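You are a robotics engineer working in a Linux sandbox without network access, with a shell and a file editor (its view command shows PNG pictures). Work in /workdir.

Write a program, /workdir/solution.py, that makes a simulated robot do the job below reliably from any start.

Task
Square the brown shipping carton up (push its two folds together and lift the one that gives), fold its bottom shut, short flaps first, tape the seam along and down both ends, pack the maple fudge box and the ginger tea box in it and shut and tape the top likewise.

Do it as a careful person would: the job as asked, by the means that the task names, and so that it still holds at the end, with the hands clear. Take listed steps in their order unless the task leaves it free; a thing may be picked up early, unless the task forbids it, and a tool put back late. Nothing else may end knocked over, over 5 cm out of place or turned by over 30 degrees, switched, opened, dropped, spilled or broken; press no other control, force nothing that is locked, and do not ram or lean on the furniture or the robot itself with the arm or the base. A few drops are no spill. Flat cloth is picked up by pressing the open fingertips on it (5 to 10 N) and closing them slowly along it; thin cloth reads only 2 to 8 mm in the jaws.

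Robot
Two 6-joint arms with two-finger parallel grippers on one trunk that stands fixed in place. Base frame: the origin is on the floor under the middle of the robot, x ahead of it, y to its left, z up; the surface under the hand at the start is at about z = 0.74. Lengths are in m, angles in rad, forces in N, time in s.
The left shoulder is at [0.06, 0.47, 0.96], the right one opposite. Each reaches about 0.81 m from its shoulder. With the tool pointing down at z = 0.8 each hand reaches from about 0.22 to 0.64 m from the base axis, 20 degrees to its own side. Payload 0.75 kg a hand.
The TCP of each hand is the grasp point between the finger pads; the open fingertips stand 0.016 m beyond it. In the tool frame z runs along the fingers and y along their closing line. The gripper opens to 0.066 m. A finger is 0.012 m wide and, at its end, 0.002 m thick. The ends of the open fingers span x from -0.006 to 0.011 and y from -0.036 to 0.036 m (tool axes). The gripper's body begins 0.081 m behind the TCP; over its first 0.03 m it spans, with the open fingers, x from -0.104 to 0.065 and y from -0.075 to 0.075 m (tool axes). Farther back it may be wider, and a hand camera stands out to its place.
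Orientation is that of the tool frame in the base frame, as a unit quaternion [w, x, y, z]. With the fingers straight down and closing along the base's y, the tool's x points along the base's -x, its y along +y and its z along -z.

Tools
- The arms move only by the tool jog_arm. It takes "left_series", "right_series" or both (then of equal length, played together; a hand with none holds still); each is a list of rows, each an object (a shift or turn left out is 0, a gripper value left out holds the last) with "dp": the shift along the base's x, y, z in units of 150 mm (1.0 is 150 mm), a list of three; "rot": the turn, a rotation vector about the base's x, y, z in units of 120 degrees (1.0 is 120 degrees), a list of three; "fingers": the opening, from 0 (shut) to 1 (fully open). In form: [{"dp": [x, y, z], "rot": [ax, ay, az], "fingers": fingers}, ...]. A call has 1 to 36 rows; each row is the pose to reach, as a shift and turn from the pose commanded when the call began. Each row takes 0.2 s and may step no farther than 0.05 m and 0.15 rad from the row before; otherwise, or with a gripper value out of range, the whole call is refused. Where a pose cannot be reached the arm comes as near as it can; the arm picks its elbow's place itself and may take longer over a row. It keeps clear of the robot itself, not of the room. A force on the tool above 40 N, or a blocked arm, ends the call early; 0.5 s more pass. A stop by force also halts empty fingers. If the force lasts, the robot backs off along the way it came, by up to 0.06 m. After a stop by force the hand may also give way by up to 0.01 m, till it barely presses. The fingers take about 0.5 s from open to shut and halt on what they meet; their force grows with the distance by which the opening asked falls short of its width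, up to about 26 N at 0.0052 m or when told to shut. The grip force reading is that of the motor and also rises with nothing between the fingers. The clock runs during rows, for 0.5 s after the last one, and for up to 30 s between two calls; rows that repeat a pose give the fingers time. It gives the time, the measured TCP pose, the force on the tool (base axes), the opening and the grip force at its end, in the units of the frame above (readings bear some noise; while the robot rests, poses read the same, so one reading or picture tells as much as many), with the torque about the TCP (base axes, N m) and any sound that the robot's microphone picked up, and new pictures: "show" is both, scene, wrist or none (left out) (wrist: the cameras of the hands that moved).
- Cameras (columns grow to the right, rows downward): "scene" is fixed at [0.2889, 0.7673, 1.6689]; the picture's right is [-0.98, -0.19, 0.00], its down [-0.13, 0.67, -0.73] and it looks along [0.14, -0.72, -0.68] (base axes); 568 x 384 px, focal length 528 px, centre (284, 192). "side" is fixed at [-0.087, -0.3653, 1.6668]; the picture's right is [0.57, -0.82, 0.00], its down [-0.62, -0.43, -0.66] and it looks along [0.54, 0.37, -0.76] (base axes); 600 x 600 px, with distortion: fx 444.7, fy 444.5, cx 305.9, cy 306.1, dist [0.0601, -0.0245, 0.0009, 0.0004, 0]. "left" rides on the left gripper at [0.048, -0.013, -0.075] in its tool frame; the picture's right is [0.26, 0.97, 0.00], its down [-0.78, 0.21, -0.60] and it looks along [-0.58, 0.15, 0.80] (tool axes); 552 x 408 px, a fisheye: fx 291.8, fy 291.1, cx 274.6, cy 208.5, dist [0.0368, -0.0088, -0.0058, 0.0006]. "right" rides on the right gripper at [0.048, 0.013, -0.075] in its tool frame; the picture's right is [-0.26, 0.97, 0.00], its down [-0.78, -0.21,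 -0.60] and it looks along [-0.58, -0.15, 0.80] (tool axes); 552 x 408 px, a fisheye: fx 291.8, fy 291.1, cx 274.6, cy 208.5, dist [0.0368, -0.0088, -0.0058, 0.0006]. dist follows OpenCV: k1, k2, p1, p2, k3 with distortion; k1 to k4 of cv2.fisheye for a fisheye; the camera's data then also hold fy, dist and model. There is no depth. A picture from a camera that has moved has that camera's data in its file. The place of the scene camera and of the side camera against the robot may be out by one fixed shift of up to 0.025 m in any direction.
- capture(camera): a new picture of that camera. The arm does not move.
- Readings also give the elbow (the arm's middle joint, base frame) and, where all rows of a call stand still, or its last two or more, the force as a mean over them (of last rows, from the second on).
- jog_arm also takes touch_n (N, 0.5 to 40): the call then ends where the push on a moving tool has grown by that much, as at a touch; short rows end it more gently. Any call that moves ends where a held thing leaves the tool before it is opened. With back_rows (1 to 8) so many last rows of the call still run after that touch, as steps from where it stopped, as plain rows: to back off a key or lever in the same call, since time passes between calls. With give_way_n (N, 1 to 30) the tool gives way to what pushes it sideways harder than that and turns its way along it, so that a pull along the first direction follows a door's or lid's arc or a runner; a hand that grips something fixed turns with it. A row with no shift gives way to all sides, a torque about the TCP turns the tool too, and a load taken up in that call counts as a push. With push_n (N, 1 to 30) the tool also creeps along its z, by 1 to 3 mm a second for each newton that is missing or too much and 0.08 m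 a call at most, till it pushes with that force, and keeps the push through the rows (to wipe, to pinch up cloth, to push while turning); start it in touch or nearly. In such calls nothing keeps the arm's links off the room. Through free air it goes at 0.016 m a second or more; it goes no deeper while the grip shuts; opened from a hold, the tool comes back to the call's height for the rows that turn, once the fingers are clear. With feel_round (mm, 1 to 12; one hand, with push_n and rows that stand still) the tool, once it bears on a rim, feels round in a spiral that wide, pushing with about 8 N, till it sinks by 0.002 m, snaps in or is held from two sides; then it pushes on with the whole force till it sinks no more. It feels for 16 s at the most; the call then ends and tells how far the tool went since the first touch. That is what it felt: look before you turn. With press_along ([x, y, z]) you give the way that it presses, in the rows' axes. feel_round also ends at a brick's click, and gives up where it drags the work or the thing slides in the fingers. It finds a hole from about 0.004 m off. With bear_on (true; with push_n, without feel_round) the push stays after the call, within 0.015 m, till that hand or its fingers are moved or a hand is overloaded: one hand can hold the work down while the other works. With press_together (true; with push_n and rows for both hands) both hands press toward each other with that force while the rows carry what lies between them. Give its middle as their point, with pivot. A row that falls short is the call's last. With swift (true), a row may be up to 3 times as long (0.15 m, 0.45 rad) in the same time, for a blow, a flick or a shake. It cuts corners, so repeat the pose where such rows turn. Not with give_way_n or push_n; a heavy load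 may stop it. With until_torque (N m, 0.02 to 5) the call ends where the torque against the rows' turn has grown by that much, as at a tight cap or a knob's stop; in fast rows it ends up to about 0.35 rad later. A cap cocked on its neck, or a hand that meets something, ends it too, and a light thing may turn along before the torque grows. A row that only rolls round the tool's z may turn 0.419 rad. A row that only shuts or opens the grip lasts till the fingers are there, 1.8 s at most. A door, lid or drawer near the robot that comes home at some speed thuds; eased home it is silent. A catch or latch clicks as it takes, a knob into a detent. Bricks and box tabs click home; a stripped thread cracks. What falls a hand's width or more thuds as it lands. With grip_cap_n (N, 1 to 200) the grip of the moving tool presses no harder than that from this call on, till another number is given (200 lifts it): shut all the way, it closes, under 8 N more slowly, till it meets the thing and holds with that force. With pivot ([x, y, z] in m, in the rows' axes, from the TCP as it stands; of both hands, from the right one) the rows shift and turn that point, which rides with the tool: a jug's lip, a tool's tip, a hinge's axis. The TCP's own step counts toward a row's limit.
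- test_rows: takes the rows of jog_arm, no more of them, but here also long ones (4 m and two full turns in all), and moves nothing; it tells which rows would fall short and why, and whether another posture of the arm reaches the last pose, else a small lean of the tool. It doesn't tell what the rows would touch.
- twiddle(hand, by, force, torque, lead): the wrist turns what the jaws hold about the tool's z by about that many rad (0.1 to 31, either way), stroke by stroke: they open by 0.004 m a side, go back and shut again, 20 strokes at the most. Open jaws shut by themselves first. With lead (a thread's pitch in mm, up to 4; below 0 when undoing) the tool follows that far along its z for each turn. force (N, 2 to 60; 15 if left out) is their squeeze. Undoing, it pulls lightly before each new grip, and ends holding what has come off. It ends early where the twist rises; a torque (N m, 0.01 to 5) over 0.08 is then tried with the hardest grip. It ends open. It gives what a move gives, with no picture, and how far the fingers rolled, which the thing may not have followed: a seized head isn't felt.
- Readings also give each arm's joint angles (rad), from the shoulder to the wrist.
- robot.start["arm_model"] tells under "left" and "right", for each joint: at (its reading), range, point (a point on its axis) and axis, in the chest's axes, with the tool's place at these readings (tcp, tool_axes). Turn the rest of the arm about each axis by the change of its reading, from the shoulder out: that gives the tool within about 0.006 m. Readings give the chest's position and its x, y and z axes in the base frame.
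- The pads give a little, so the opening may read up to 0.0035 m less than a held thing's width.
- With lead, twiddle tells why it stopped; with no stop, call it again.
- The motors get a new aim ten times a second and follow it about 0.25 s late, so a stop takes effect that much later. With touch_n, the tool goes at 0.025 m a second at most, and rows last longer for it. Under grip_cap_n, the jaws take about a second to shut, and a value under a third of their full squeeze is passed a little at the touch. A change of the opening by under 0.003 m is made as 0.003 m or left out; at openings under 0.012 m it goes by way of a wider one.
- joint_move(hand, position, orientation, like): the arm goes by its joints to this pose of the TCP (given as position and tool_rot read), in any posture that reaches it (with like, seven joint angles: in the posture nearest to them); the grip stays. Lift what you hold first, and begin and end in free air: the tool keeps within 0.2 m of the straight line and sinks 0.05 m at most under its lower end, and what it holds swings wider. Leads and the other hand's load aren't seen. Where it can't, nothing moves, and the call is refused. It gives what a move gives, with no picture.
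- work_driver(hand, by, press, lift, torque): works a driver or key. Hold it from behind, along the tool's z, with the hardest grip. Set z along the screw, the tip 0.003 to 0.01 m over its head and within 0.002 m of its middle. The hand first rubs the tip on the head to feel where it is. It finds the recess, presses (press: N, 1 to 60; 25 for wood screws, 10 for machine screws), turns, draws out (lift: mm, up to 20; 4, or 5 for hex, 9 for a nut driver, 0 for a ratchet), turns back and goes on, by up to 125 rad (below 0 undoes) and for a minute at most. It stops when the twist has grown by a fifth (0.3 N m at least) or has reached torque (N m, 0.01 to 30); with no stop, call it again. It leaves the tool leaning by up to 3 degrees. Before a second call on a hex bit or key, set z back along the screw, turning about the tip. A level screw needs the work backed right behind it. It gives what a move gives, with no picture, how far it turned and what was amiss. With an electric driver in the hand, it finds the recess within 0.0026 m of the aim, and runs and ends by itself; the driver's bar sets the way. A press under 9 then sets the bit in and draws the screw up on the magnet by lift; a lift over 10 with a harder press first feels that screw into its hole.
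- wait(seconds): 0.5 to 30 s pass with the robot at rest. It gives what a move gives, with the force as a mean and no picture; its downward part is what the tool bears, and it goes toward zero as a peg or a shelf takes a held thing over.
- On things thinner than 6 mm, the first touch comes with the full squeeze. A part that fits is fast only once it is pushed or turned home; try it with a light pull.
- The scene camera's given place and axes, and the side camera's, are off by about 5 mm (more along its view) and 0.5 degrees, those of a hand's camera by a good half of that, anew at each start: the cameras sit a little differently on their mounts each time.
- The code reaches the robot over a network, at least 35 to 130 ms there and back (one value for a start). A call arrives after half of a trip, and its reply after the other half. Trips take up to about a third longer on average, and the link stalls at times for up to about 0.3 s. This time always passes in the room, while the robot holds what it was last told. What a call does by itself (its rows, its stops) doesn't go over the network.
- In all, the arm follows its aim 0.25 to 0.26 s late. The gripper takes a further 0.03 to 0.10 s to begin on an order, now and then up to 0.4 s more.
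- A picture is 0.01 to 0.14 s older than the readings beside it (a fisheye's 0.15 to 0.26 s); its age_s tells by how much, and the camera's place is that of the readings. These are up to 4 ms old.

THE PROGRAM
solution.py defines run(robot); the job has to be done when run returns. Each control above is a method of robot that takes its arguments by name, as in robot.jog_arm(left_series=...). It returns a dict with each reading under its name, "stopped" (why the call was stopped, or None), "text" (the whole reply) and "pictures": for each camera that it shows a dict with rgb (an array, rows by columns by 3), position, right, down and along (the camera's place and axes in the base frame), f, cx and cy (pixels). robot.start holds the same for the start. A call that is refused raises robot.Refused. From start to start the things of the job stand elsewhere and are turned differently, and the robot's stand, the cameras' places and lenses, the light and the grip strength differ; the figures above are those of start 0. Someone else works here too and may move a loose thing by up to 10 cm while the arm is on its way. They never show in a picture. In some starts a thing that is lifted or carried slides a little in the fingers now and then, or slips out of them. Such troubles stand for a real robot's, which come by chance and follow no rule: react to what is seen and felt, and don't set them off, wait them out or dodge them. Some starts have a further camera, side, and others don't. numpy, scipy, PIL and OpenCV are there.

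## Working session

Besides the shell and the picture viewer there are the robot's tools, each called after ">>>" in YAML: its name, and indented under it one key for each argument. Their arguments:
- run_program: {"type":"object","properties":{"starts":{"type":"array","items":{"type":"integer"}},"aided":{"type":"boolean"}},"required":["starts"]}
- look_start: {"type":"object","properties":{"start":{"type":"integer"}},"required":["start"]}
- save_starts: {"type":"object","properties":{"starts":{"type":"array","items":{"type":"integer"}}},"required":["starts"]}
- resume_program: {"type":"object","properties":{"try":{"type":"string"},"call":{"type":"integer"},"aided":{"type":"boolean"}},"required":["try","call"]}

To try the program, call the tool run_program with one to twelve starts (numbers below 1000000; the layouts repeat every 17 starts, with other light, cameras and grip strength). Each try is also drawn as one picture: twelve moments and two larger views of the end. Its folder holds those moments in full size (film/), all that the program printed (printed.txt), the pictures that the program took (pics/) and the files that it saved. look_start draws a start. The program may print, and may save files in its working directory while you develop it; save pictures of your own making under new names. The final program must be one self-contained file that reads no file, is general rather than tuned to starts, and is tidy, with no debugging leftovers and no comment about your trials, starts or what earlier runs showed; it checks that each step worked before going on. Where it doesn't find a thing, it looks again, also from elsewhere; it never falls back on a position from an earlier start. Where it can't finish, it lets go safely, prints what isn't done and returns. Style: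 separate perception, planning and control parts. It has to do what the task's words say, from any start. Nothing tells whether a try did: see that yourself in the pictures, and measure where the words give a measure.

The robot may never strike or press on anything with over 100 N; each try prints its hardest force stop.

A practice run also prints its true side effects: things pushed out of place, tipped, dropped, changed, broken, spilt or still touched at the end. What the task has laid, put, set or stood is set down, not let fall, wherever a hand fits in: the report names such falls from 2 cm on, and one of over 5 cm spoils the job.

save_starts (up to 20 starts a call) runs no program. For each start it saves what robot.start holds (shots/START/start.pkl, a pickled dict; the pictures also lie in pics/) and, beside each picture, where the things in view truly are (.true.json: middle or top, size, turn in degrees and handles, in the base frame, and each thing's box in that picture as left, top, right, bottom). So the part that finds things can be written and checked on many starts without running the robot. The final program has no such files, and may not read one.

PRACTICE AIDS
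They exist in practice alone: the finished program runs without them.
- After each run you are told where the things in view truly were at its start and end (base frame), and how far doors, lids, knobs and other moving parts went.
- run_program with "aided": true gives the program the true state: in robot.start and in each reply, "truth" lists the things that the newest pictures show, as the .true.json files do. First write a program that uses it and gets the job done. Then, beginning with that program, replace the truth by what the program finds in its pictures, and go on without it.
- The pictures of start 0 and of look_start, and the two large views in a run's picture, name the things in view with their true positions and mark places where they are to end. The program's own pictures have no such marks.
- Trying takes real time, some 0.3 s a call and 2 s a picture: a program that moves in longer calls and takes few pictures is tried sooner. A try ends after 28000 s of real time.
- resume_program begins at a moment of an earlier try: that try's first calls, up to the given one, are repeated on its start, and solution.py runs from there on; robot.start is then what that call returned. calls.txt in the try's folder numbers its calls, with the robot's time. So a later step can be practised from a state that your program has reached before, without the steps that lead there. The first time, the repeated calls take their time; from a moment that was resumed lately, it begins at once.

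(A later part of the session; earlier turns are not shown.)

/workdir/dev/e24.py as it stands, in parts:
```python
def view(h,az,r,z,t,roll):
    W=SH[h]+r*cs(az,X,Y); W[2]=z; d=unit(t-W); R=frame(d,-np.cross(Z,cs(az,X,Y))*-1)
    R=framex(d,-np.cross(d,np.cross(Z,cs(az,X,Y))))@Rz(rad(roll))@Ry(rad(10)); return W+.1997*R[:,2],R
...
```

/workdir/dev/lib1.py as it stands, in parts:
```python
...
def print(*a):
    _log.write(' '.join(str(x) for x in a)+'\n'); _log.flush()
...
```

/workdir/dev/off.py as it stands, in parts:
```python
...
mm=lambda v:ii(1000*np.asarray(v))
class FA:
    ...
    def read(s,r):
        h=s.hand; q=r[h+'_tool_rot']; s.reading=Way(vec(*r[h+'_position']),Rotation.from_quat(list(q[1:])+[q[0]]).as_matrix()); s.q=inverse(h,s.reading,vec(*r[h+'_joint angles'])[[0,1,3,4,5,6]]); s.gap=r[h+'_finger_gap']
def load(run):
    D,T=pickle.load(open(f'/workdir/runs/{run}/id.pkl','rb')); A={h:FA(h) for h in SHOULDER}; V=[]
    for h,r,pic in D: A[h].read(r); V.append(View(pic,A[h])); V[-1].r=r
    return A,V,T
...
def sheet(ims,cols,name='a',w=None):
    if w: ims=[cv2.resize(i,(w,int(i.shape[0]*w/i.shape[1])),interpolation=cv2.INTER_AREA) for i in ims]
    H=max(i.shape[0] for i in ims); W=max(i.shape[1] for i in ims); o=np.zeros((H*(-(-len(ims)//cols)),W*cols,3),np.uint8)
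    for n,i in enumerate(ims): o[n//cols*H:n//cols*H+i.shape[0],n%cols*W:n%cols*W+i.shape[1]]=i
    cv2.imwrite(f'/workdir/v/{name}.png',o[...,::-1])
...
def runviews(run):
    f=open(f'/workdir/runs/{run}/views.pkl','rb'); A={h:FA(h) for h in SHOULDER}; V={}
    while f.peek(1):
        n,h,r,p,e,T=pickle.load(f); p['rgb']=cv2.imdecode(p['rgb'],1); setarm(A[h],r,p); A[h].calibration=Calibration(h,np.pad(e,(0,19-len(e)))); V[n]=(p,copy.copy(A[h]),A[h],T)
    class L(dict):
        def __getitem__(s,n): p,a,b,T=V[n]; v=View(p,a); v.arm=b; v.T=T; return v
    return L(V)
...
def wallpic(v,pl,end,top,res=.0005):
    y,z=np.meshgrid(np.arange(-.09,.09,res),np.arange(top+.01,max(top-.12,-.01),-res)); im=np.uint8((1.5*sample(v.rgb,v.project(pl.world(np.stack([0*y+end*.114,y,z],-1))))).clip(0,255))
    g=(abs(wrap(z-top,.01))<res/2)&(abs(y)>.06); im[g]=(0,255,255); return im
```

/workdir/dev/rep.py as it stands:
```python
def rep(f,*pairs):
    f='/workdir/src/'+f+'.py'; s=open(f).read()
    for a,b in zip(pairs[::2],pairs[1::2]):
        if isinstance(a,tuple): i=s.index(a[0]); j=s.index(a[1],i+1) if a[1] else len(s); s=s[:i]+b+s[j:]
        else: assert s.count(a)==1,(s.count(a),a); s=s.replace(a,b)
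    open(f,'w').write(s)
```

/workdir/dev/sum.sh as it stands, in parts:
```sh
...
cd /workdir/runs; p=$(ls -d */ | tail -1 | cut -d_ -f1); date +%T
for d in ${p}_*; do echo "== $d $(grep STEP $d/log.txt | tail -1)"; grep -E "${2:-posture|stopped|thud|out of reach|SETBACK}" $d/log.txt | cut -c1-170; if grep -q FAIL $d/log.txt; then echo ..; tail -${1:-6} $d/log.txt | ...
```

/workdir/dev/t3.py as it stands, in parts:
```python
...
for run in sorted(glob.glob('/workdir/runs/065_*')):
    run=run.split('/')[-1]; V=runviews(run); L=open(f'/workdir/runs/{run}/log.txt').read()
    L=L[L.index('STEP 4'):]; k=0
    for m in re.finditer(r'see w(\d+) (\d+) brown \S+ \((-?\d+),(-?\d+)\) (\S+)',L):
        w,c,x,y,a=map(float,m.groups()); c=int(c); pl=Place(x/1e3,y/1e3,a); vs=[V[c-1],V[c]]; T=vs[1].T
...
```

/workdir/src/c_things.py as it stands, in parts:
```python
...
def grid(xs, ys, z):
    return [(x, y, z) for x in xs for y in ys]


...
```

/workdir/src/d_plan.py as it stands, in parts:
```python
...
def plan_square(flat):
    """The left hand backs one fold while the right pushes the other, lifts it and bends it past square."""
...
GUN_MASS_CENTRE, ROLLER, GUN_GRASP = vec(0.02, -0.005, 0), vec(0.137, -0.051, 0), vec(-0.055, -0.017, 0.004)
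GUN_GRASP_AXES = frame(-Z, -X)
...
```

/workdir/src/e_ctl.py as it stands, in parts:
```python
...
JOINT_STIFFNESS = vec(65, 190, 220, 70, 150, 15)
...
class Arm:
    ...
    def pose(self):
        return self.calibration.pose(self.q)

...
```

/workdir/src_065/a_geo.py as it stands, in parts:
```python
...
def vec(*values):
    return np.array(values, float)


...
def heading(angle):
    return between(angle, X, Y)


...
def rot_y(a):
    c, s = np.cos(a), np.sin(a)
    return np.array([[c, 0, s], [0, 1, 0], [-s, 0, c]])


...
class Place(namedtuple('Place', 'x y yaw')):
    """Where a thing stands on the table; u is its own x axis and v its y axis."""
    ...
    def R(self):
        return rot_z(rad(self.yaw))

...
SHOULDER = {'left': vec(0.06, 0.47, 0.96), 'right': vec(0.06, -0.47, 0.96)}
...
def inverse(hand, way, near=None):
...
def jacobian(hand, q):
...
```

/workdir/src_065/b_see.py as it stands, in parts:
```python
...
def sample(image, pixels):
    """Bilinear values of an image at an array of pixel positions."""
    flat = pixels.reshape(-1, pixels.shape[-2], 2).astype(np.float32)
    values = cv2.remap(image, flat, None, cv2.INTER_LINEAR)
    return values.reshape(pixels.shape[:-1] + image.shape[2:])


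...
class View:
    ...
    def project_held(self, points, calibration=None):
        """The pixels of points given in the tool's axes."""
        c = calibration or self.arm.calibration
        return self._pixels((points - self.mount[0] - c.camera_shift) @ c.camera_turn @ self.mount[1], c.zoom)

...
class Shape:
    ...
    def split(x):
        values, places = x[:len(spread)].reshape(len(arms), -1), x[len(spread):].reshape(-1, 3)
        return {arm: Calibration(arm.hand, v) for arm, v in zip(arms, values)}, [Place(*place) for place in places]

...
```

View /workdir/v/a.png

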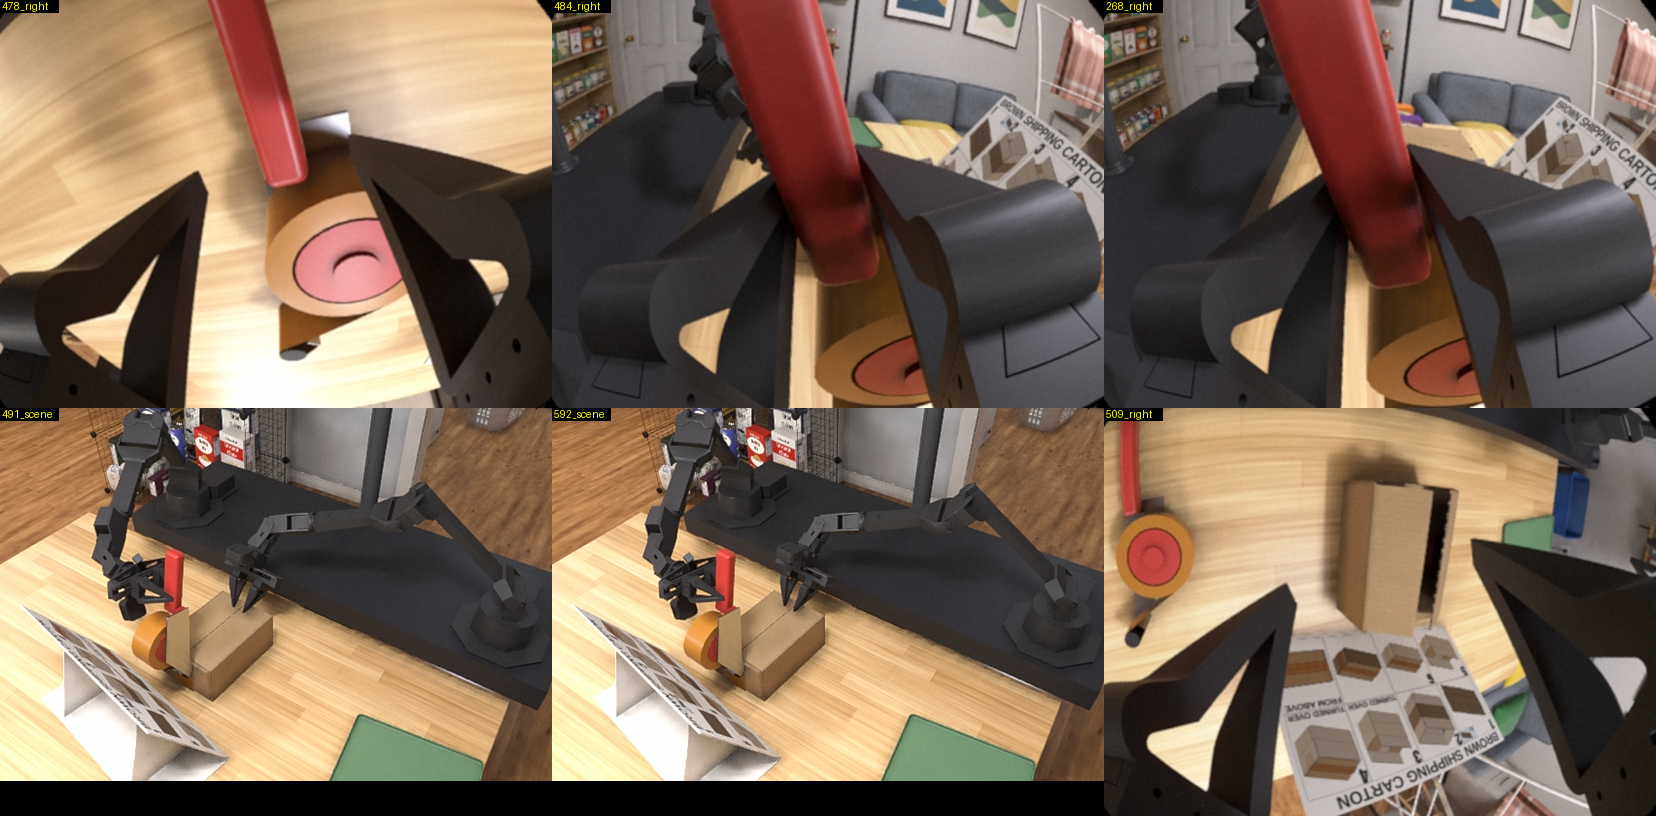

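```bash
cd /workdir/dev && cat > t4.py <<'E'
exec(open('off.py').read())
import re
ims=[]
for run in sorted(glob.glob('/workdir/runs/%s_*'%sys.argv[1])):
    run=run.split('/')[-1]; V=runviews(run); L=open(f'/workdir/runs/{run}/log.txt').read()
    if 'STEP 8' not in L: continue
    L=L[L.index('STEP 8'):]
    m=re.search(r'see w(\d+) (\d+) brown \S+ \((-?\d+),(-?\d+)\) (\S+)',L)
    w,c,x,y,a=map(float,m.groups()); c=int(c); pl=Place(x/1e3,y/1e3,a); print(run,c,pl)
    for v,end in((V[c-1],-1),(V[c],1)):
        im=wallpic(v,pl,end,.1,.0007); cv2.putText(im,run[4:]+(' near' if end>0 else ' far'),(5,15),0,.5,(255,255,255),1); ims.append(im)
sheet(ims,4)
E
python3 t4.py 066
```

```text
066_start0 344 Place(x=0.4, y=0.025, yaw=-89.9)
066_start12 291 Place(x=0.401, y=0.021, yaw=-89.7)
066_start13 305 Place(x=0.402, y=0.028, yaw=-89.9)
066_start2 341 Place(x=0.402, y=0.024, yaw=-90.1)
066_start6 306 Place(x=0.402, y=0.021, yaw=-89.5)
066_start8 371 Place(x=0.401, y=0.022, yaw=-89.7)
066_start9 296 Place(x=0.403, y=0.02, yaw=-90.1)
```

View /workdir/v/a.png

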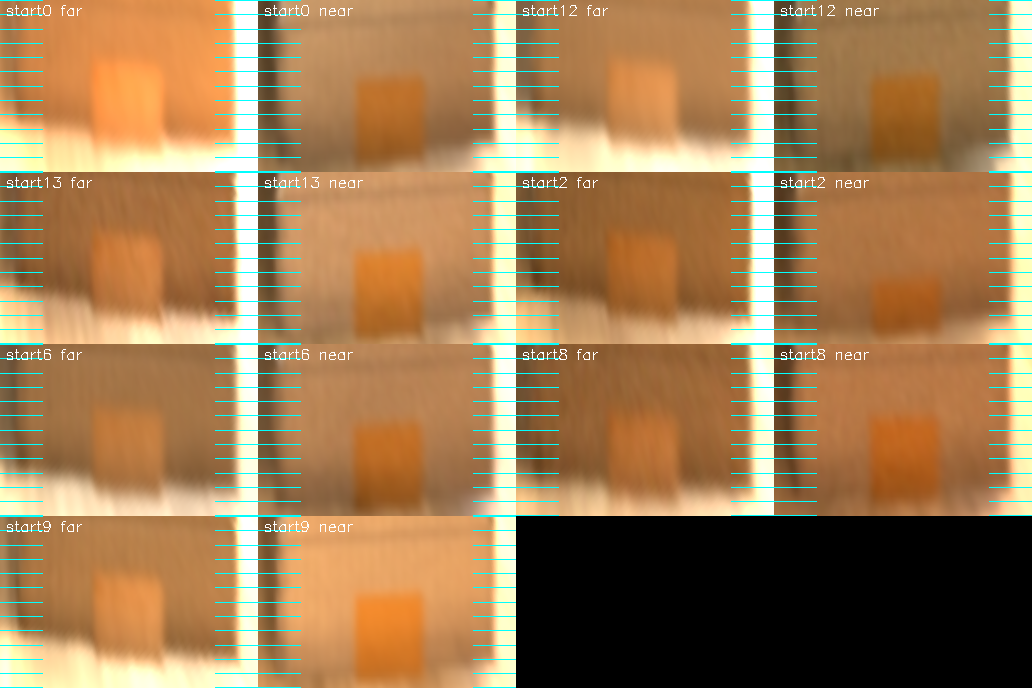

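```bash
cd /workdir; sed -n '/STEP 11/,/ hang/p' runs/066_start12/log.txt | sed 's/ b(90,90,90,90)//' | cut -c1-140 | tail -9; sed -n '/STEP 6/,$p' runs/066_start3/log.txt | grep -v "heard: rip" | sed 's/C(.*) slip/slip/' | awk '/ grasp/{p=1} p' | cut -c1-120 | sed -n '1,16p;48,70p'; tail -12 runs/066_start2/log.txt | cut -c1-140
```

```text
   approach 407 (4,1) 1.2 (37)
    408 press l(-1,-1,2)g31.2 C(431,-76,792) az173 w87 t(90,90,90,90) 
   cover 0.00
   meas (437,-75) -5.9 s0.56 w90 (90,90,88,90)
   approach 415 (0,0) 0.0 (81)
    416 grasp r(0,0,-1)g21.7  
    417 slide r(1,-2,-2)g21.7  
    418 lift r(-1,1,-1)g21.7  slip(-13,2,2)(0,0,0)
    419 hang r(0,0,-2)g21.7  slip(-5,-9,-3)(0,0,0)
    210 grasp r(2,-2,-1)g21.6  
    211 slide r(0,-2,-1)g21.6  
    212 lift r(-4,2,-1)g21.6  slip(-2,0,-11)(0,0,0)
    213 hang r(0,0,-3)g21.6  slip(-7,6,-11)(0,0,0)
    216 bring r(-4,3,2)g21.6  slip(-7,6,-12)(-17,0,0)
    219 behind r(0,1,1)g21.6  slip(-5,4,-12)(-17,0,0)
    220 far_press l(1,1,2)g31.2 r(0,2,-4)g25.6 slip(-9,19,-12)(-17,0,0)
    221 far_wall r(0,2,-6)g25.6  slip(-10,18,-12)(-17,0,0)
    222 far_ease l(1,0,2)g30.8 r(-4,7,-2)g21.6  slip(1,6,-12)(-17,0,0)
    225 far_edge r(14,-11,-19)g22.0  slip(1,7,-12)(-11,0,0)
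SETBACK 225 Setback while trying to tape the bottom: the roller does not run on the lid
    ! 228 heard: snap
    228 leave r(3,-1,-4)g21.6  slip(1,7,-12)(-11,0,0)
    231 bring r(0,0,-4)g21.6  slip(8,1,-12)(-10,0,0)
    232 lay r(10,-2,7)g21.6  slip(7,4,-5)(-10,0,0)
    233 slide r(14,6,6)g21.6  
    ! 293 heard: thud | stopped in row 5 (right hand): the held thing left the tool; the commanded pose is now the measu
    293 bring r(0,0,0)g0.0  
SETBACK 293 Setback while trying to tape the bottom: a move ended early (stopped in row 5 (right hand): the held thing l
  see w90 304 brown 0.03 (416,-67) -2.9 s0.58 
   cover 1.00
   meas (416,-67) -2.9 s0.58 w90 (90,90,90,90)
  see  313 red 0.26 (616,-610) 13.6 s0.28 [('(473,-651)', -164.0)]
SETBACK 313 Setback while trying to tape the bottom: the tape gun is not seen as it should be
FAIL
END t 564
    527 far_wall r(0,1,-10)g26.3  slip(-6,18,-2)(-3,0,0)
    528 far_ease l(-2,-1,3)g30.6 r(-4,7,-5)g22.0  slip(4,2,-2)(-3,0,0)
SETBACK 528 Setback while trying to tape the top: the tape tore off too soon
    ! 531 heard: snap, thud | stopped in row 15 (right hand): the held thing left the tool; the commanded pose is now the measured one
    531 leave r(0,0,0)g0.0  
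  see w90 541 brown 0.03 (432,-64) -7.5 s0.62 C(432,-64,792) az172 w87 b(90,90,90,90) t(89,89,53,53)
   cover 0.00
   meas (432,-64) -7.6 s0.62 w90 (88,88,54,54)
  see  550 red 0.21000000000000002 (573,-396) -158.9 s0.35 [('(582,-399)', -143.0)]
SETBACK 550 Setback while trying to tape the top: the tape gun is not seen as it should be
FAIL
END t 961
```

```bash
cd /workdir/dev && cat > t5.py <<'E'
exec(open('off.py').read())
ims=[]
for a in sys.argv[2:]:
    run,cs=a.split(':'); V=runviews(run)
    for c in cs.split(','):
        k=min(V,key=lambda k:abs(k-int(c))); im=np.uint8(V[k].rgb); cv2.putText(im,'%s %d'%(run[4:],k),(5,20),0,.7,(255,255,0),2); ims.append(im)
sheet(ims,int(sys.argv[1]),w=400)
E
python3 t5.py 4 066_start3:216,223,266,291,299,304 066_start12:421 066_start2:536
```

```text
(no output)
```

View /workdir/v/a.png

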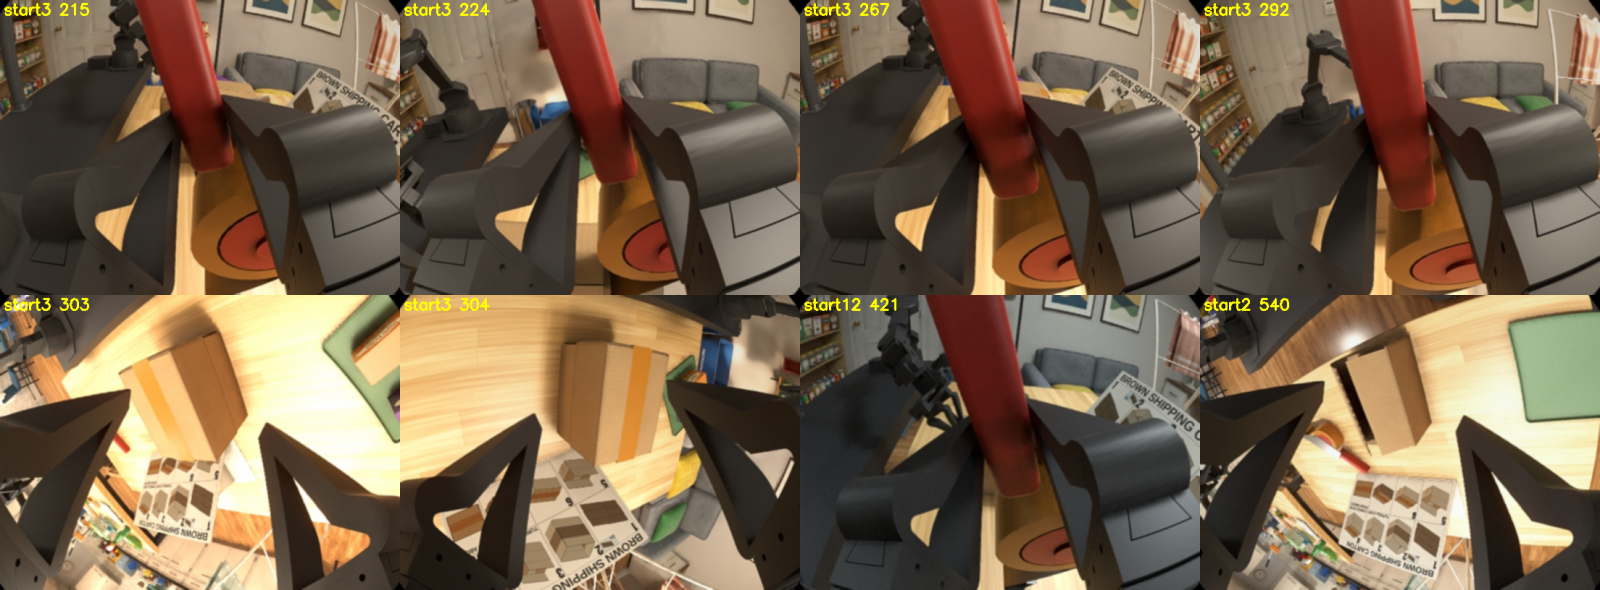

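```bash
cd /workdir
sed -n '/STEP 3/,/STEP 4/p' runs/066_start2/log.txt | grep -E "see|touch|push|lift|lower" | tail -14 | cut -c1-120;  sed -n '/STEP 8/,/STEP 10/p' runs/066_start13/log.txt | sed 's/ b(90,90,90,90)//' | grep -v "cover\|meas" | tail -n +7 | cut -c1-130; grep "orange\|purple" runs/066_start{0,2,6,8,9,12}/log.txt | cut -c10-130; cd dev; python3 t5.py 4 066_start0:347,350,353 066_start13:308,372,394,402,406
```

```text
    103 touch l(5,7,3)g0.0 r(0,-17,2)g9.4  
    104 push l(0,0,0)g0.0 r(0,0,0)g9.7  
  see w2 115 brown 0.03 (440,-122) -91.1 s0.73 
  see w2 120 brown 0.03 (440,-121) -91.1 s0.73 
    129 lower l(1,-1,0)g0.0 r(0,0,-1)g10.0  
    130 touch l(4,7,3)g0.0 r(1,-16,2)g9.4  
    131 push l(0,0,0)g0.0 r(0,0,0)g9.9  
  see w2 142 brown 0.03 (440,-122) -91.2 s0.74 
  see w2 147 brown 0.03 (440,-121) -91.1 s0.72 
    156 lower l(0,0,-1)g0.0 r(1,0,-1)g9.1  
    157 touch l(4,8,3)g0.0 r(0,-15,2)g8.5  
    158 push l(17,16,4)g0.0 r(13,-31,-1)g7.5 C(452,-110,768) az-91 w18 b t 
    160 lift l(14,13,3)g0.0 r(9,-7,12)g9.5 C(452,-31,820) az-92 w96 b t 
  see w92 172 brown 0.03 (436,-122) -92.0 s0.61 
  see  314 orange 0.03 (490,351) 31.9 s0.40 [('(493,335)', -148.0)]
SETBACK 314 Setback while trying to pack the maple fudge box: the maple fudge box is not seen as it should be
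  see w90 322 brown 0.03 (402,28) -89.8 s0.58 
  see  328 orange 0.21000000000000002 (470,320) 32.1 s0.67 [('(493,335)', -148.0)]
   approach 332 (1,2) -0.2 (60)
    333 lower l(0,0,1)g65.7  
    334 grasp l(0,0,-1)g46.8  
    335 lift l(-3,0,-5)g46.8  
    338 carry l(0,1,-3)g46.8 C(311,-143,792) az74 w87 t(0,1,0,-1) 
    339 stand l(10,1,16)g48.3 C(310,-145,792) az74 w87 t(0,1,0,-1) 
    340 leave l(-4,-5,2)g56.5  
  see  345 orange 0.16 (445,74) -94.7 s0.74 [('(443,71)', 85.0)]
  see w90 349 brown 0.16 (310,-144) -106.6 s0.58 
STEP 9 pack the ginger tea box call 349 t 619 cpu 45
   approach 354 (2,-3) 0.2 (36)
    355 pinch r(0,0,-1)g2.3 C(309,-145,792) az73 w87 t(0,1,0,-1) 
    356 slide r(4,-6,0)g2.7 C(401,4,793) az83 w87 t(0,1,0,-1) 
    357 leave r(-1,-3,-7)g32.8 C(401,4,792) az83 w87 t(0,1,0,-1) 
  see w90 364 brown 0.03 (404,7) -97.5 s0.52 
  see  367 purple 0.16 (433,444) 32.1 s0.75 [('(430,441)', -148.0)]
  posture left (4,3,92,0,85,36) margin 0.17 reach 0.596
   approach 372 (0,0) -0.3 (74)
    373 lower l(-1,0,0)g65.9  
    374 grasp l(-1,-1,-1)g50.8  
    375 lift l(-1,-2,-3)g50.8  
    376 carry l(0,0,0)g39.7  
  see w90 386 brown 0.03 (404,7) -97.3 s0.54 
  see  389 purple 0.16 (430,442) 34.5 s0.77 [('(427,439)', -145.0)]
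  posture left (4,2,93,0,85,39) margin 0.17 reach 0.595
   approach 393 (1,0) -0.3 (77)
    394 lower l(0,1,0)g65.9  
    395 grasp l(0,1,-1)g50.8  
    396 lift l(-1,0,-1)g50.8  
    399 carry l(1,0,-2)g50.8  
    400 stand l(4,1,10)g50.8 C(401,4,792) az83 w87 t(0,1,2,-1) 
    401 leave l(0,-1,0)g59.8 C(401,4,792) az83 w87 t(0,1,1,-1) 
  see  406 purple 0.03 (381,9) -98.7 s0.61 [('(376,8)', 82.0)]
  see w90 410 brown 0.03 (404,7) -97.4 s0.56 
STEP 10 fold the top shut call 410 t 712 cpu 50
start0/log.txt:  see  353 orange 0.26 (279,329) 90.1 s0.39 [('(493,331)', -150.0)]
start0/log.txt:  see  370 orange 0.26 (279,352) 89.9 s0.38 [('(493,331)', -150.0)]
start0/log.txt:  see  387 orange 0.26 (279,329) 90.0 s0.38 [('(493,331)', -150.0)]
start2/log.txt:  see  344 orange 0.16 (464,425) -0.1 s0.72 [('(467,423)', 0.0)]
start2/log.txt:  see  363 orange 0.03 (435,21) -88.1 s0.72 [('(437,19)', -88.0)]
start2/log.txt:  see  370 purple 0.16 (464,307) 0.2 s0.71 [('(467,306)', 0.0)]
start2/log.txt:  see  386 purple 0.03 (375,18) -91.6 s0.71 [('(376,17)', -90.0)]
start6/log.txt:  see  309 orange 0.16 (451,494) 7.6 s0.68 [('(457,488)', 8.0)]
start6/log.txt:  see  327 orange 0.03 (440,21) -87.5 s0.82 [('(440,16)', -87.0)]
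start6/log.txt:  see  334 purple 0.16 (467,378) 6.9 s0.67 [('(472,373)', 6.0)]
start6/log.txt:  see  351 purple 0.03 (378,17) -91.1 s0.77 [('(377,13)', -92.0)]
start8/log.txt:  see  377 orange 0.21000000000000002 (523,340) 71.2 s0.76 [('(523,336)', -110.0)]
start8/log.txt:  see  394 orange 0.03 (421,24) -87.6 s0.57 [('(432,20)', -89.0)]
start8/log.txt:  see  401 purple 0.03 (417,397) 70.8 s0.57 [('(413,375)', -110.0)]
start8/log.txt:  see  419 purple 0.03 (372,3) -88.7 s0.68 [('(367,1)', -89.0)]
start9/log.txt:  see  302 orange 0.21000000000000002 (522,428) 97.9 s0.81 [('(520,428)', -82.0)]
start9/log.txt:  see  320 orange 0.03 (437,22) -89.4 s0.84 [('(436,22)', -89.0)]
start9/log.txt:  see  327 purple 0.16 (405,419) 98.1 s0.77 [('(404,418)', -81.0)]
start9/log.txt:  see  346 purple 0.03 (377,16) -90.3 s0.75 [('(375,16)', -90.0)]
start12/log.txt:  see  294 orange 0.16 (439,534) 20.6 s0.70 [('(438,533)', 20.0)]
start12/log.txt:  see  312 orange 0.03 (422,19) -89.3 s0.58 [('(432,21)', -90.0)]
start12/log.txt:  see  319 purple 0.03 (483,425) 20.6 s0.62 [('(479,423)', 20.0)]
start12/log.txt:  see  335 purple 0.03 (376,23) -89.6 s0.72 [('(371,22)', -90.0)]
```

View /workdir/v/a.png

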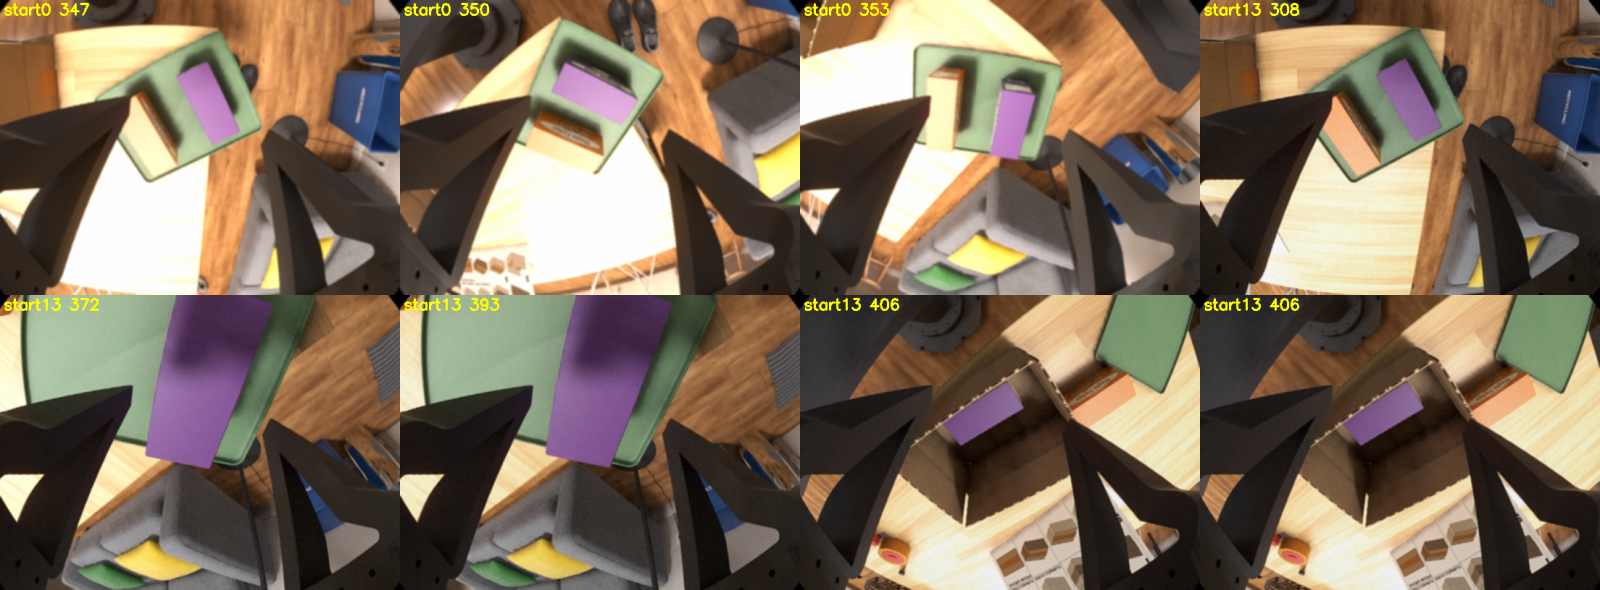

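```bash
cd /workdir
for d in runs/06[56]_*; do grep -E " (touch|push) l" $d/log.txt | tail -2 | tr '\n' ' ' | tr -s ' ' | cut -c1-150; echo; done | grep .; grep -n "" runs/066_start2/calls.txt | sed -n '103,106p' | cut -c1-300; grep -h " stand l\| carry l" runs/066*/log.txt | cut -c1-40 | tr -s ' ' | tr '\n' ' '; cd dev; cat > t6.py <<'E'
exec(open('off.py').read())
for x,y in((.43,-.175),(.44,-.122),(.42,-.02),(.38,-.05),(.38,-.175)):
    p=plan_square(Place(x,y,-90)); o=[]
    for h in SHOULDER:
        w=getattr(p['push'],h)[1]; J=jacobian(h,inverse(h,w))[:3]; C=J@np.diag(1/JOINT_STIFFNESS)@J.T; o.append(C[1,1]*1e3); o.append(1e3/np.linalg.inv(C)[1,1])
    print(x,y,np.array(o),54/(o[0]+o[2]),54/(o[1]+o[3]))
E
python3 t6.py; python3 -c "
import json,glob
for t in json.load(open(glob.glob('/workdir/shots/3/pics/*scene.true.json')[0])):
    if 'box' in t['name'] or 'gun' in t['name']: print(t)"
```

```text
 120 touch l(6,5,4)g0.0 r(4,0,2)g9.9 C(436,-159,746) az-88 w2 b t 121 push l(14,11,4)g0.0 r(15,-33,2)g8.5 C(444,-154,770) az-87 w20 b t 
 130 touch l(5,4,3)g0.0 r(0,-1,1)g9.9 C(432,-168,746) az-91 w2 b t 131 push l(17,14,3)g0.0 r(12,-30,0)g8.8 C(444,-160,768) az-90 w19 b t 
 120 touch l(6,2,3)g0.0 r(1,-11,0)g9.0 121 push l(24,18,3)g0.0 r(10,-28,-2)g7.7 C(446,-154,768) az-95 w18 b t 
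 106 touch l(5,5,3)g0.0 r(0,0,1)g10.0 C(406,-160,746) az-91 w2 b t 107 push l(16,12,3)g0.0 r(14,-31,0)g8.4 C(417,-155,769) az-90 w19 b t 
 136 touch l(8,3,3)g0.0 r(2,-14,2)g9.9 137 push l(10,9,4)g0.0 r(16,-33,1)g9.0 C(445,-133,770) az-87 w19 b t 
 105 touch l(5,7,3)g0.0 r(4,-13,1)g9.6 106 push l(14,15,4)g0.0 r(21,-32,-2)g8.4 C(414,-39,768) az-88 w18 b t 
 120 touch l(5,5,4)g0.0 r(2,0,2)g9.9 C(435,-162,746) az-87 w2 b t 121 push l(18,14,4)g0.0 r(13,-31,1)g8.5 C(446,-156,769) az-87 w19 b t 
 105 touch l(5,7,3)g0.0 r(1,-17,0)g8.7 106 push l(14,12,4)g0.0 r(16,-32,-5)g8.4 C(431,-19,766) az-88 w17 b t 
 121 touch l(5,5,4)g0.0 r(2,-1,1)g9.2 C(433,-153,746) az-89 w2 b t 122 push l(16,14,4)g0.0 r(13,-31,1)g8.2 C(444,-146,770) az-89 w20 b t 
 157 touch l(4,8,3)g0.0 r(0,-15,2)g8.5 158 push l(17,16,4)g0.0 r(13,-31,-1)g7.5 C(452,-110,768) az-91 w18 b t 
 106 touch l(5,6,3)g0.0 r(2,-8,1)g10.0 107 push l(15,13,3)g0.0 r(12,-30,-1)g8.8 C(418,-153,768) az-90 w18 b(0,0,1,0) t 
 105 touch l(4,8,4)g0.0 r(4,-13,0)g9.3 106 push l(14,14,4)g0.0 r(23,-31,-1)g8.4 C(413,-40,768) az-87 w19 b t 
 124 touch l(6,5,5)g0.0 r(2,-15,2)g9.4 125 push l(19,15,5)g0.0 r(14,-31,-1)g8.6 C(439,-109,768) az-88 w18 b t 
 105 touch l(4,7,4)g0.0 r(4,-12,0)g9.0 106 push l(16,14,4)g0.0 r(18,-28,-2)g8.2 C(438,-25,768) az-89 w19 b t 
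103:103 135.5 s jog_arm
104:104 136.7 s jog_arm
105:105 136.8 s capture
106:106 138.9 s jog_arm
 305 carry l(-1,0,-2)g46.7   306 stand l(5,2,8)g46.7 C(398,18,794  328 carry l(0,0,-2)g50.9   329 stand l(2,0,9)g50.9   338 carry l(0,1,-3)g46.8 C(311,-143,  339 stand l(10,1,16)g48.3 C(310,-145  376 carry l(0,0,0)g39.7   399 carry l(1,0,-2)g50.8   400 stand l(4,1,10)g50.8 C(401,4,792  356 carry l(-1,0,-1)g47.1   357 stand l(3,1,7)g47.1 C(406,20,794  379 carry l(1,2,-2)g51.0   380 stand l(1,0,10)g50.8   320 carry l(0,1,-3)g47.1   321 stand l(4,1,8)g47.1 C(403,14,794  344 carry l(1,1,0)g51.0   345 stand l(3,1,10)g51.0 C(402,15,79  387 carry l(-1,1,-1)g46.8   388 stand l(5,1,10)g46.8 C(398,18,79  412 carry l(0,0,-1)g50.9   413 stand l(1,-1,10)g50.8 C(398,18,7  313 carry l(-1,0,-3)g47.1   314 stand l(4,1,7)g46.9 C(405,16,793  339 carry l(-1,1,-1)g50.8   340 stand l(0,-1,10)g50.8  0.43 -0.175 [2.568 0.464 2.322 1.576] 11.041644175284018 26.46844041485843
0.44 -0.122 [2.637 0.586 2.458 1.353] 10.598119930514876 27.83959687271028
0.42 -0.02 [2.312 0.841 2.336 0.868] 11.61948597688987 31.60063380918117
0.38 -0.05 [1.978 0.685 1.904 0.845] 13.91142026760387 35.29395023923487
0.38 -0.175 [2.114 0.438 1.775 1.218] 13.88627068090561 32.62183305716644Traceback (most recent call last):
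  File "<string>", line 4, in <module>
    if 'box' in t['name'] or 'gun' in t['name']: print(t)
                ~^^^^^^^^
TypeError: string indices must be integers, not 'str'
```

```bash
cd /workdir/dev && python3 - <<'E'
from rep import rep
rep('c_things',("def handle_slip(view):",None),'''def red_outline(margin):
    """Points about the gun's middle that lie by this margin outside the edges of its red handle and hub."""
    sides = grid(np.linspace(-0.13, -0.075, 8), -0.017 + (0.01 + margin) * vec(-1, 1), 0.013)
    end = grid([-0.0245 + margin], np.linspace(-0.021, -0.013, 6), 0.015)
    hub = [vec(0.0315, 0.0085, 0.024) + (0.038 + 1.5 * margin) * heading(angle) for angle in range(0, 360, 15)]
    return np.array(sides + end + hub)


def gun_seat(view, grasp, axes):
    """Where the fingers truly hold the gun, in its axes, and by what angle it has swivelled between them."""
    red, green, blue = cv2.split(view.rgb)
    redness = ((red - 2 * green + blue) / (red + green + blue + 30)).clip(0, 0.25)
    random, seats = np.random.default_rng(0), np.zeros((1, 3))
    for margin, spread in ((0.003, 1), (0.002, 0.3), (0.001, 0.12), (0.0007, 0.05), (0.0007, 0.02)):
        seats = random.choice(seats, 3000) + random.normal(size=(3000, 3)) * spread * (0.015, 0.01, 6)
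        swivel = Rotation.from_rotvec(rad(seats[:, 2:]) * Y).as_matrix()
        shift = seats[:, None, :1] * X + seats[:, None, 1:2] * Z
        inside, outside = (sample(redness, view.project_held((red_outline(m) - grasp - shift) @ swivel @ axes))
                           for m in (-margin, margin))
        seats = seats[np.argsort((outside - inside).mean(1))[:30]]
    x, z, swivel = seats.mean(0)
    return grasp + (x, 0, z), swivel


def handle_slip(view):
    slips = np.arange(-0.02, 0.04, 0.0005)
    lines = np.array([[(-0.03 - slip, y, -0.011) for slip in slips] for y in (-0.003, -0.001, 0.001)])
    red, green, blue = sample(view.rgb, view.project_held(lines)).mean(0).T
    rise = np.convolve((green - blue) / (red + 20), [1] * 5 + [-1] * 5, 'valid')
    return slips[rise.argmax() + 5]
''')
E
cat > t7.py <<'E'
exec(open('off.py').read())
ims=[]
for run in ('066_start2','066_start3','066_start6','066_start12','065_start5'):
    V=runviews(run); o=[]
    for c in V:
        p,a,b,T=dict.__getitem__(V,c)
        if a.hand=='right' and .018<a.gap<.024 and len(o)<6:
            v=V[c]; g,sw=gun_seat(v,GUN_GRASP,GUN_GRASP_AXES); P=v.arm.calibration.pose(v.q); Gm=P.R@GUN_GRASP_AXES.T
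            o.append('%s%s/%.1f/%d'%(mm((Gm.T@(vec(*T['red tape gun']['centre'])-P.p)+GUN_GRASP)[::2]),mm((GUN_GRASP-g)[::2]),sw,1e3*handle_slip(v)))
            if len(o)==1 and run in('066_start3','066_start6'):
                im=cv2.resize(np.uint8(v.rgb),None,fx=2,fy=2)
                for p in v.project_held((red_outline(0)-g)@rot_y(rad(sw))@GUN_GRASP_AXES): cv2.circle(im,tuple(np.int32(p*2+.5).tolist()),2,(0,255,255),-1)
                ims.append(im[:,300:900])
    print(run,*o)
sheet(ims,2,w=500)
E
time python3 t7.py
```

```text
066_start2 (0,-6)(-1,-4)/-0.9/-3 (7,-7)(11,-4)/-7.7/2 (12,-4)(2,-7)/22.8/6 (1,1)(12,2)/-1.6/5 (9,-1)(7,4)/-3.6/12 (-4,1)(11,-3)/1.1/-3
066_start3 (-7,-11)(3,-13)/2.4/-17 (1,-12)(23,-12)/-1.4/-10 (2,-12)(16,-13)/1.2/-9 (-3,1)(3,2)/0.6/0 (3,-1)(0,4)/-2.0/5 (7,-1)(5,-3)/9.2/8
066_start6 (-6,4)(12,0)/-0.2/-1 (1,7)(13,3)/-0.6/6 (6,4)(6,0)/2.8/10 (-6,3)(4,0)/1.1/-3 (2,3)(20,0)/-1.8/4 (-4,3)(12,-2)/-0.0/-1
066_start12 (-9,1)(8,-4)/1.0/-4 (-1,1)(11,-4)/-6.9/1 (8,1)(11,-4)/2.4/9 (-5,-3)(11,-3)/-3.4/-1 (4,-2)(18,0)/-5.3/5 (-11,1)(10,-6)/0.2/-7
065_start5 (0,10)(13,-1)/-0.7/2 (7,8)(20,1)/-1.8/10 (14,8)(14,-2)/2.1/15
real	0m6.211s
user	0m5.933s
sys	0m0.473s
```

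View /workdir/v/a.png

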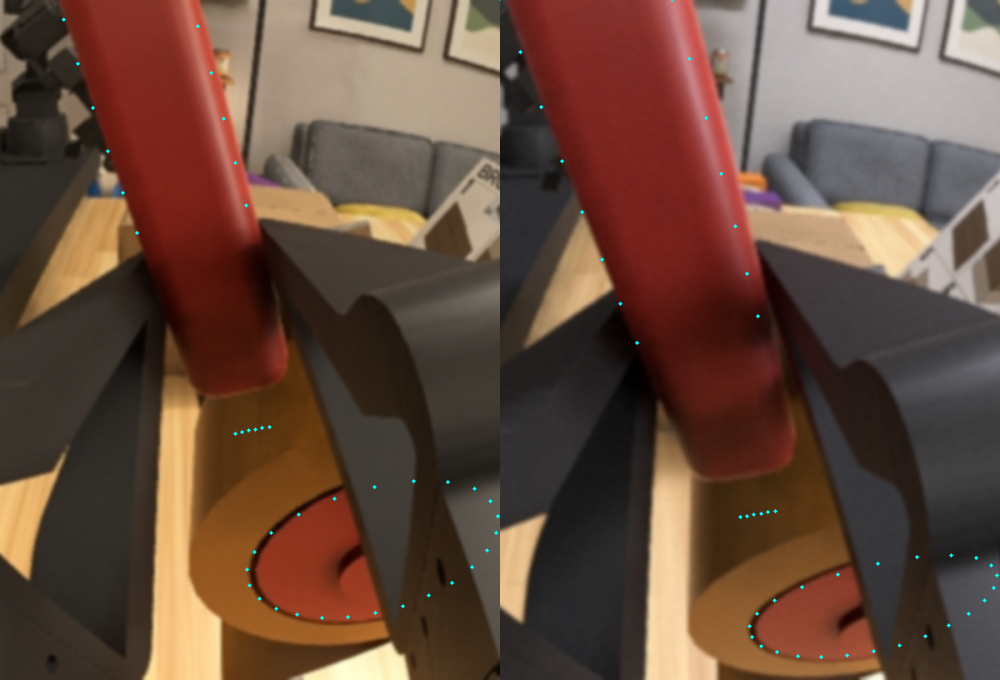

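```bash
cd /workdir/dev && cat > t8.py <<'E'
exec(open('off.py').read())
import itertools
R=[]
for run in sorted(glob.glob('/workdir/runs/06[56]_*')):
    run=run.split('/')[-1]; V=runviews(run); n=0
    for c in V:
        p,a,b,T=dict.__getitem__(V,c)
        if a.hand=='right' and .018<a.gap<.0219 and n<2:
            n+=1; v=V[c]; P=v.arm.calibration.pose(v.q); Gm=P.R@GUN_GRASP_AXES.T
            s=(Gm.T@(vec(*T['red tape gun']['centre'])-P.p)+GUN_GRASP+(.006,0,0))*(1,0,1); g=GUN_GRASP-s
            red,green,blue=cv2.split(v.rgb); rd=((red-2*green+blue)/(red+green+blue+30)).clip(0,.14)
            def S(p): return sample(rd,v.project_held((np.array(p)-g)@GUN_GRASP_AXES)).mean()
            xs=np.linspace(-.13,-.08,8); m=.0007
            ws=[max(np.arange(.006,.016,.0001),key=lambda w:S(grid(xs,[-.017+k*(w-m)],.013))-S(grid(xs,[-.017+k*(w+m)],.013))) for k in(-1,1)]
            ys=np.linspace(-.021,-.013,6); e=max(np.arange(-.045,-.005,.0002),key=lambda x:S(grid([x-.002],ys,.014))-S(grid([x+.002],ys,.014)))
            H=np.array([heading(a) for a in range(0,360,15)])
            h=max(itertools.product(np.arange(.02,.06,.001),np.arange(.002,.014,.001),np.arange(.016,.03,.002)),key=lambda c:S(c+.036*H)-S(c+.04*H))
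            R.append([*s[::2],*ws,e,*h]); print(run[2:],c,np.round(1e3*np.array(R[-1]),1))
print(1e3*np.median(R,0),1e3*np.std(R,0))
E
python3 t8.py
```

```text
5_start0 227 [ -0.8   3.1   8.5  12.6 -31.   27.   11.   26. ]
5_start1 237 [ -0.   -3.5  10.3  12.  -25.   32.    8.   28. ]
5_start1 245 [  8.4  -4.9  12.   11.6 -25.2  32.   11.   28. ]
5_start10 226 [  0.9  -1.1   9.5  11.3 -32.   25.    9.   28. ]
5_start10 237 [  8.7  -0.3  10.   10.9 -33.2  24.   10.   26. ]
5_start5 272 [  5.9   9.5   6.7  12.8 -39.2  30.   10.   16. ]
5_start5 280 [ 13.4   8.3   7.6  12.9 -38.4  31.   13.   16. ]
6_start0 268 [  0.4   2.6   8.3  12.5 -31.2  26.   11.   26. ]
6_start12 214 [ -2.9   1.4   8.5  11.9 -29.   34.   10.   24. ]
6_start12 240 [ 13.5   1.4   8.2  12.2 -30.4  29.   11.   24. ]
6_start13 228 [  2.3   3.3   8.9  11.8 -32.2  25.   10.   26. ]
6_start13 236 [  8.7   2.8  10.5  11.3 -31.6  24.   13.   26. ]
6_start2 265 [  5.7  -5.8  10.9  12.5 -26.6  43.    8.   18. ]
6_start2 473 [  7.1   0.6  10.9  12.8 -26.   47.    7.   18. ]
6_start3 215 [ -0.8 -11.    9.4  11.5 -30.8  27.    9.   28. ]
6_start3 224 [  7.1 -12.1  10.4  10.9 -29.6  35.   10.   24. ]
6_start6 232 [ -0.3   4.3   8.7  12.5 -30.8  25.   11.   26. ]
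6_start6 240 [  6.9   6.8   9.1  11.8 -33.8  24.   13.   24. ]
6_start8 296 [ -2.    5.6   9.1  11.6 -30.2  29.   10.   24. ]
6_start8 304 [  6.2   5.6   9.9  11.5 -31.2  35.   10.   20. ]
6_start9 220 [ -0.6   2.4   9.8  11.9 -29.4  28.   11.   26. ]
6_start9 228 [  4.5   3.5  10.   11.3 -29.6  34.   11.   22. ]
[  5.101   2.476   9.45   11.85  -30.8    29.     10.     25.   ] [4.732 5.47  1.19  0.599 3.449 5.917 1.519 3.761]
```

```bash
cd /workdir/dev && python3 - <<'E'
from rep import rep
rep('c_things',"-0.017 + (0.01 + margin)","-0.0158 + (0.0106 + margin)","grid([-0.0245 + margin], np.linspace(-0.021, -0.013, 6), 0.015)","grid([-0.031 + 2 * margin], np.linspace(-0.021, -0.013, 12), 0.014)",
"vec(0.0315, 0.0085, 0.024) + (0.038 + 1.5 * margin)","vec(0.0295, 0.0095, 0.025) + (0.038 + 2.5 * margin)",".clip(0, 0.25)",".clip(0, 0.16)",
"np.argsort((outside - inside).mean(1))","np.argsort((outside - inside).mean(1) + 0.001 * abs(seats[:, 2]))")
E
sed -i "s/('066_start2',.*):/('066_start2','066_start3','066_start6','066_start12','066_start8','065_start5','065_start1'):/" t7.py; python3 t7.py
```

```text
066_start2 (0,-6)(8,-3)/-2.5/-3 (7,-7)(12,0)/-4.3/2 (12,-4)(19,-5)/0.1/6 (1,1)(10,3)/-2.0/5 (9,-1)(14,6)/-4.7/12 (-4,1)(4,-1)/1.2/-3
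066_start3 (-7,-11)(-4,-10)/3.2/-17 (1,-12)(5,-9)/0.9/-10 (2,-12)(7,-11)/2.5/-9 (-3,1)(1,4)/0.2/0 (3,-1)(8,5)/-2.4/5 (7,-1)(16,-2)/1.3/8
066_start6 (-6,4)(2,2)/0.4/-1 (1,7)(6,5)/-0.6/6 (6,4)(15,1)/0.7/10 (-6,3)(1,2)/0.6/-3 (2,3)(9,2)/-1.2/4 (-4,3)(3,1)/0.5/-1
066_start12 (-9,1)(2,-1)/0.7/-4 (-1,1)(5,2)/-1.0/1 (8,1)(18,-2)/0.5/9 (-5,-3)(8,-1)/-3.8/-1 (4,-2)(15,1)/-5.4/5 (-11,1)(2,-3)/0.5/-7
066_start8 (-8,6)(0,4)/-0.5/-1 (0,6)(7,5)/-1.8/5 (8,5)(16,2)/0.1/11 (-8,6)(0,5)/-0.2/0 (1,6)(8,5)/-2.1/7 (-8,5)(1,3)/-0.2/-2
065_start5 (0,10)(10,0)/-0.9/2 (7,8)(14,3)/-1.3/10 (14,8)(23,-1)/0.4/15
065_start1 (-6,-4)(2,0)/0.4/-5 (2,-5)(6,1)/-1.0/0 (8,-5)(20,-7)/2.5/5
```

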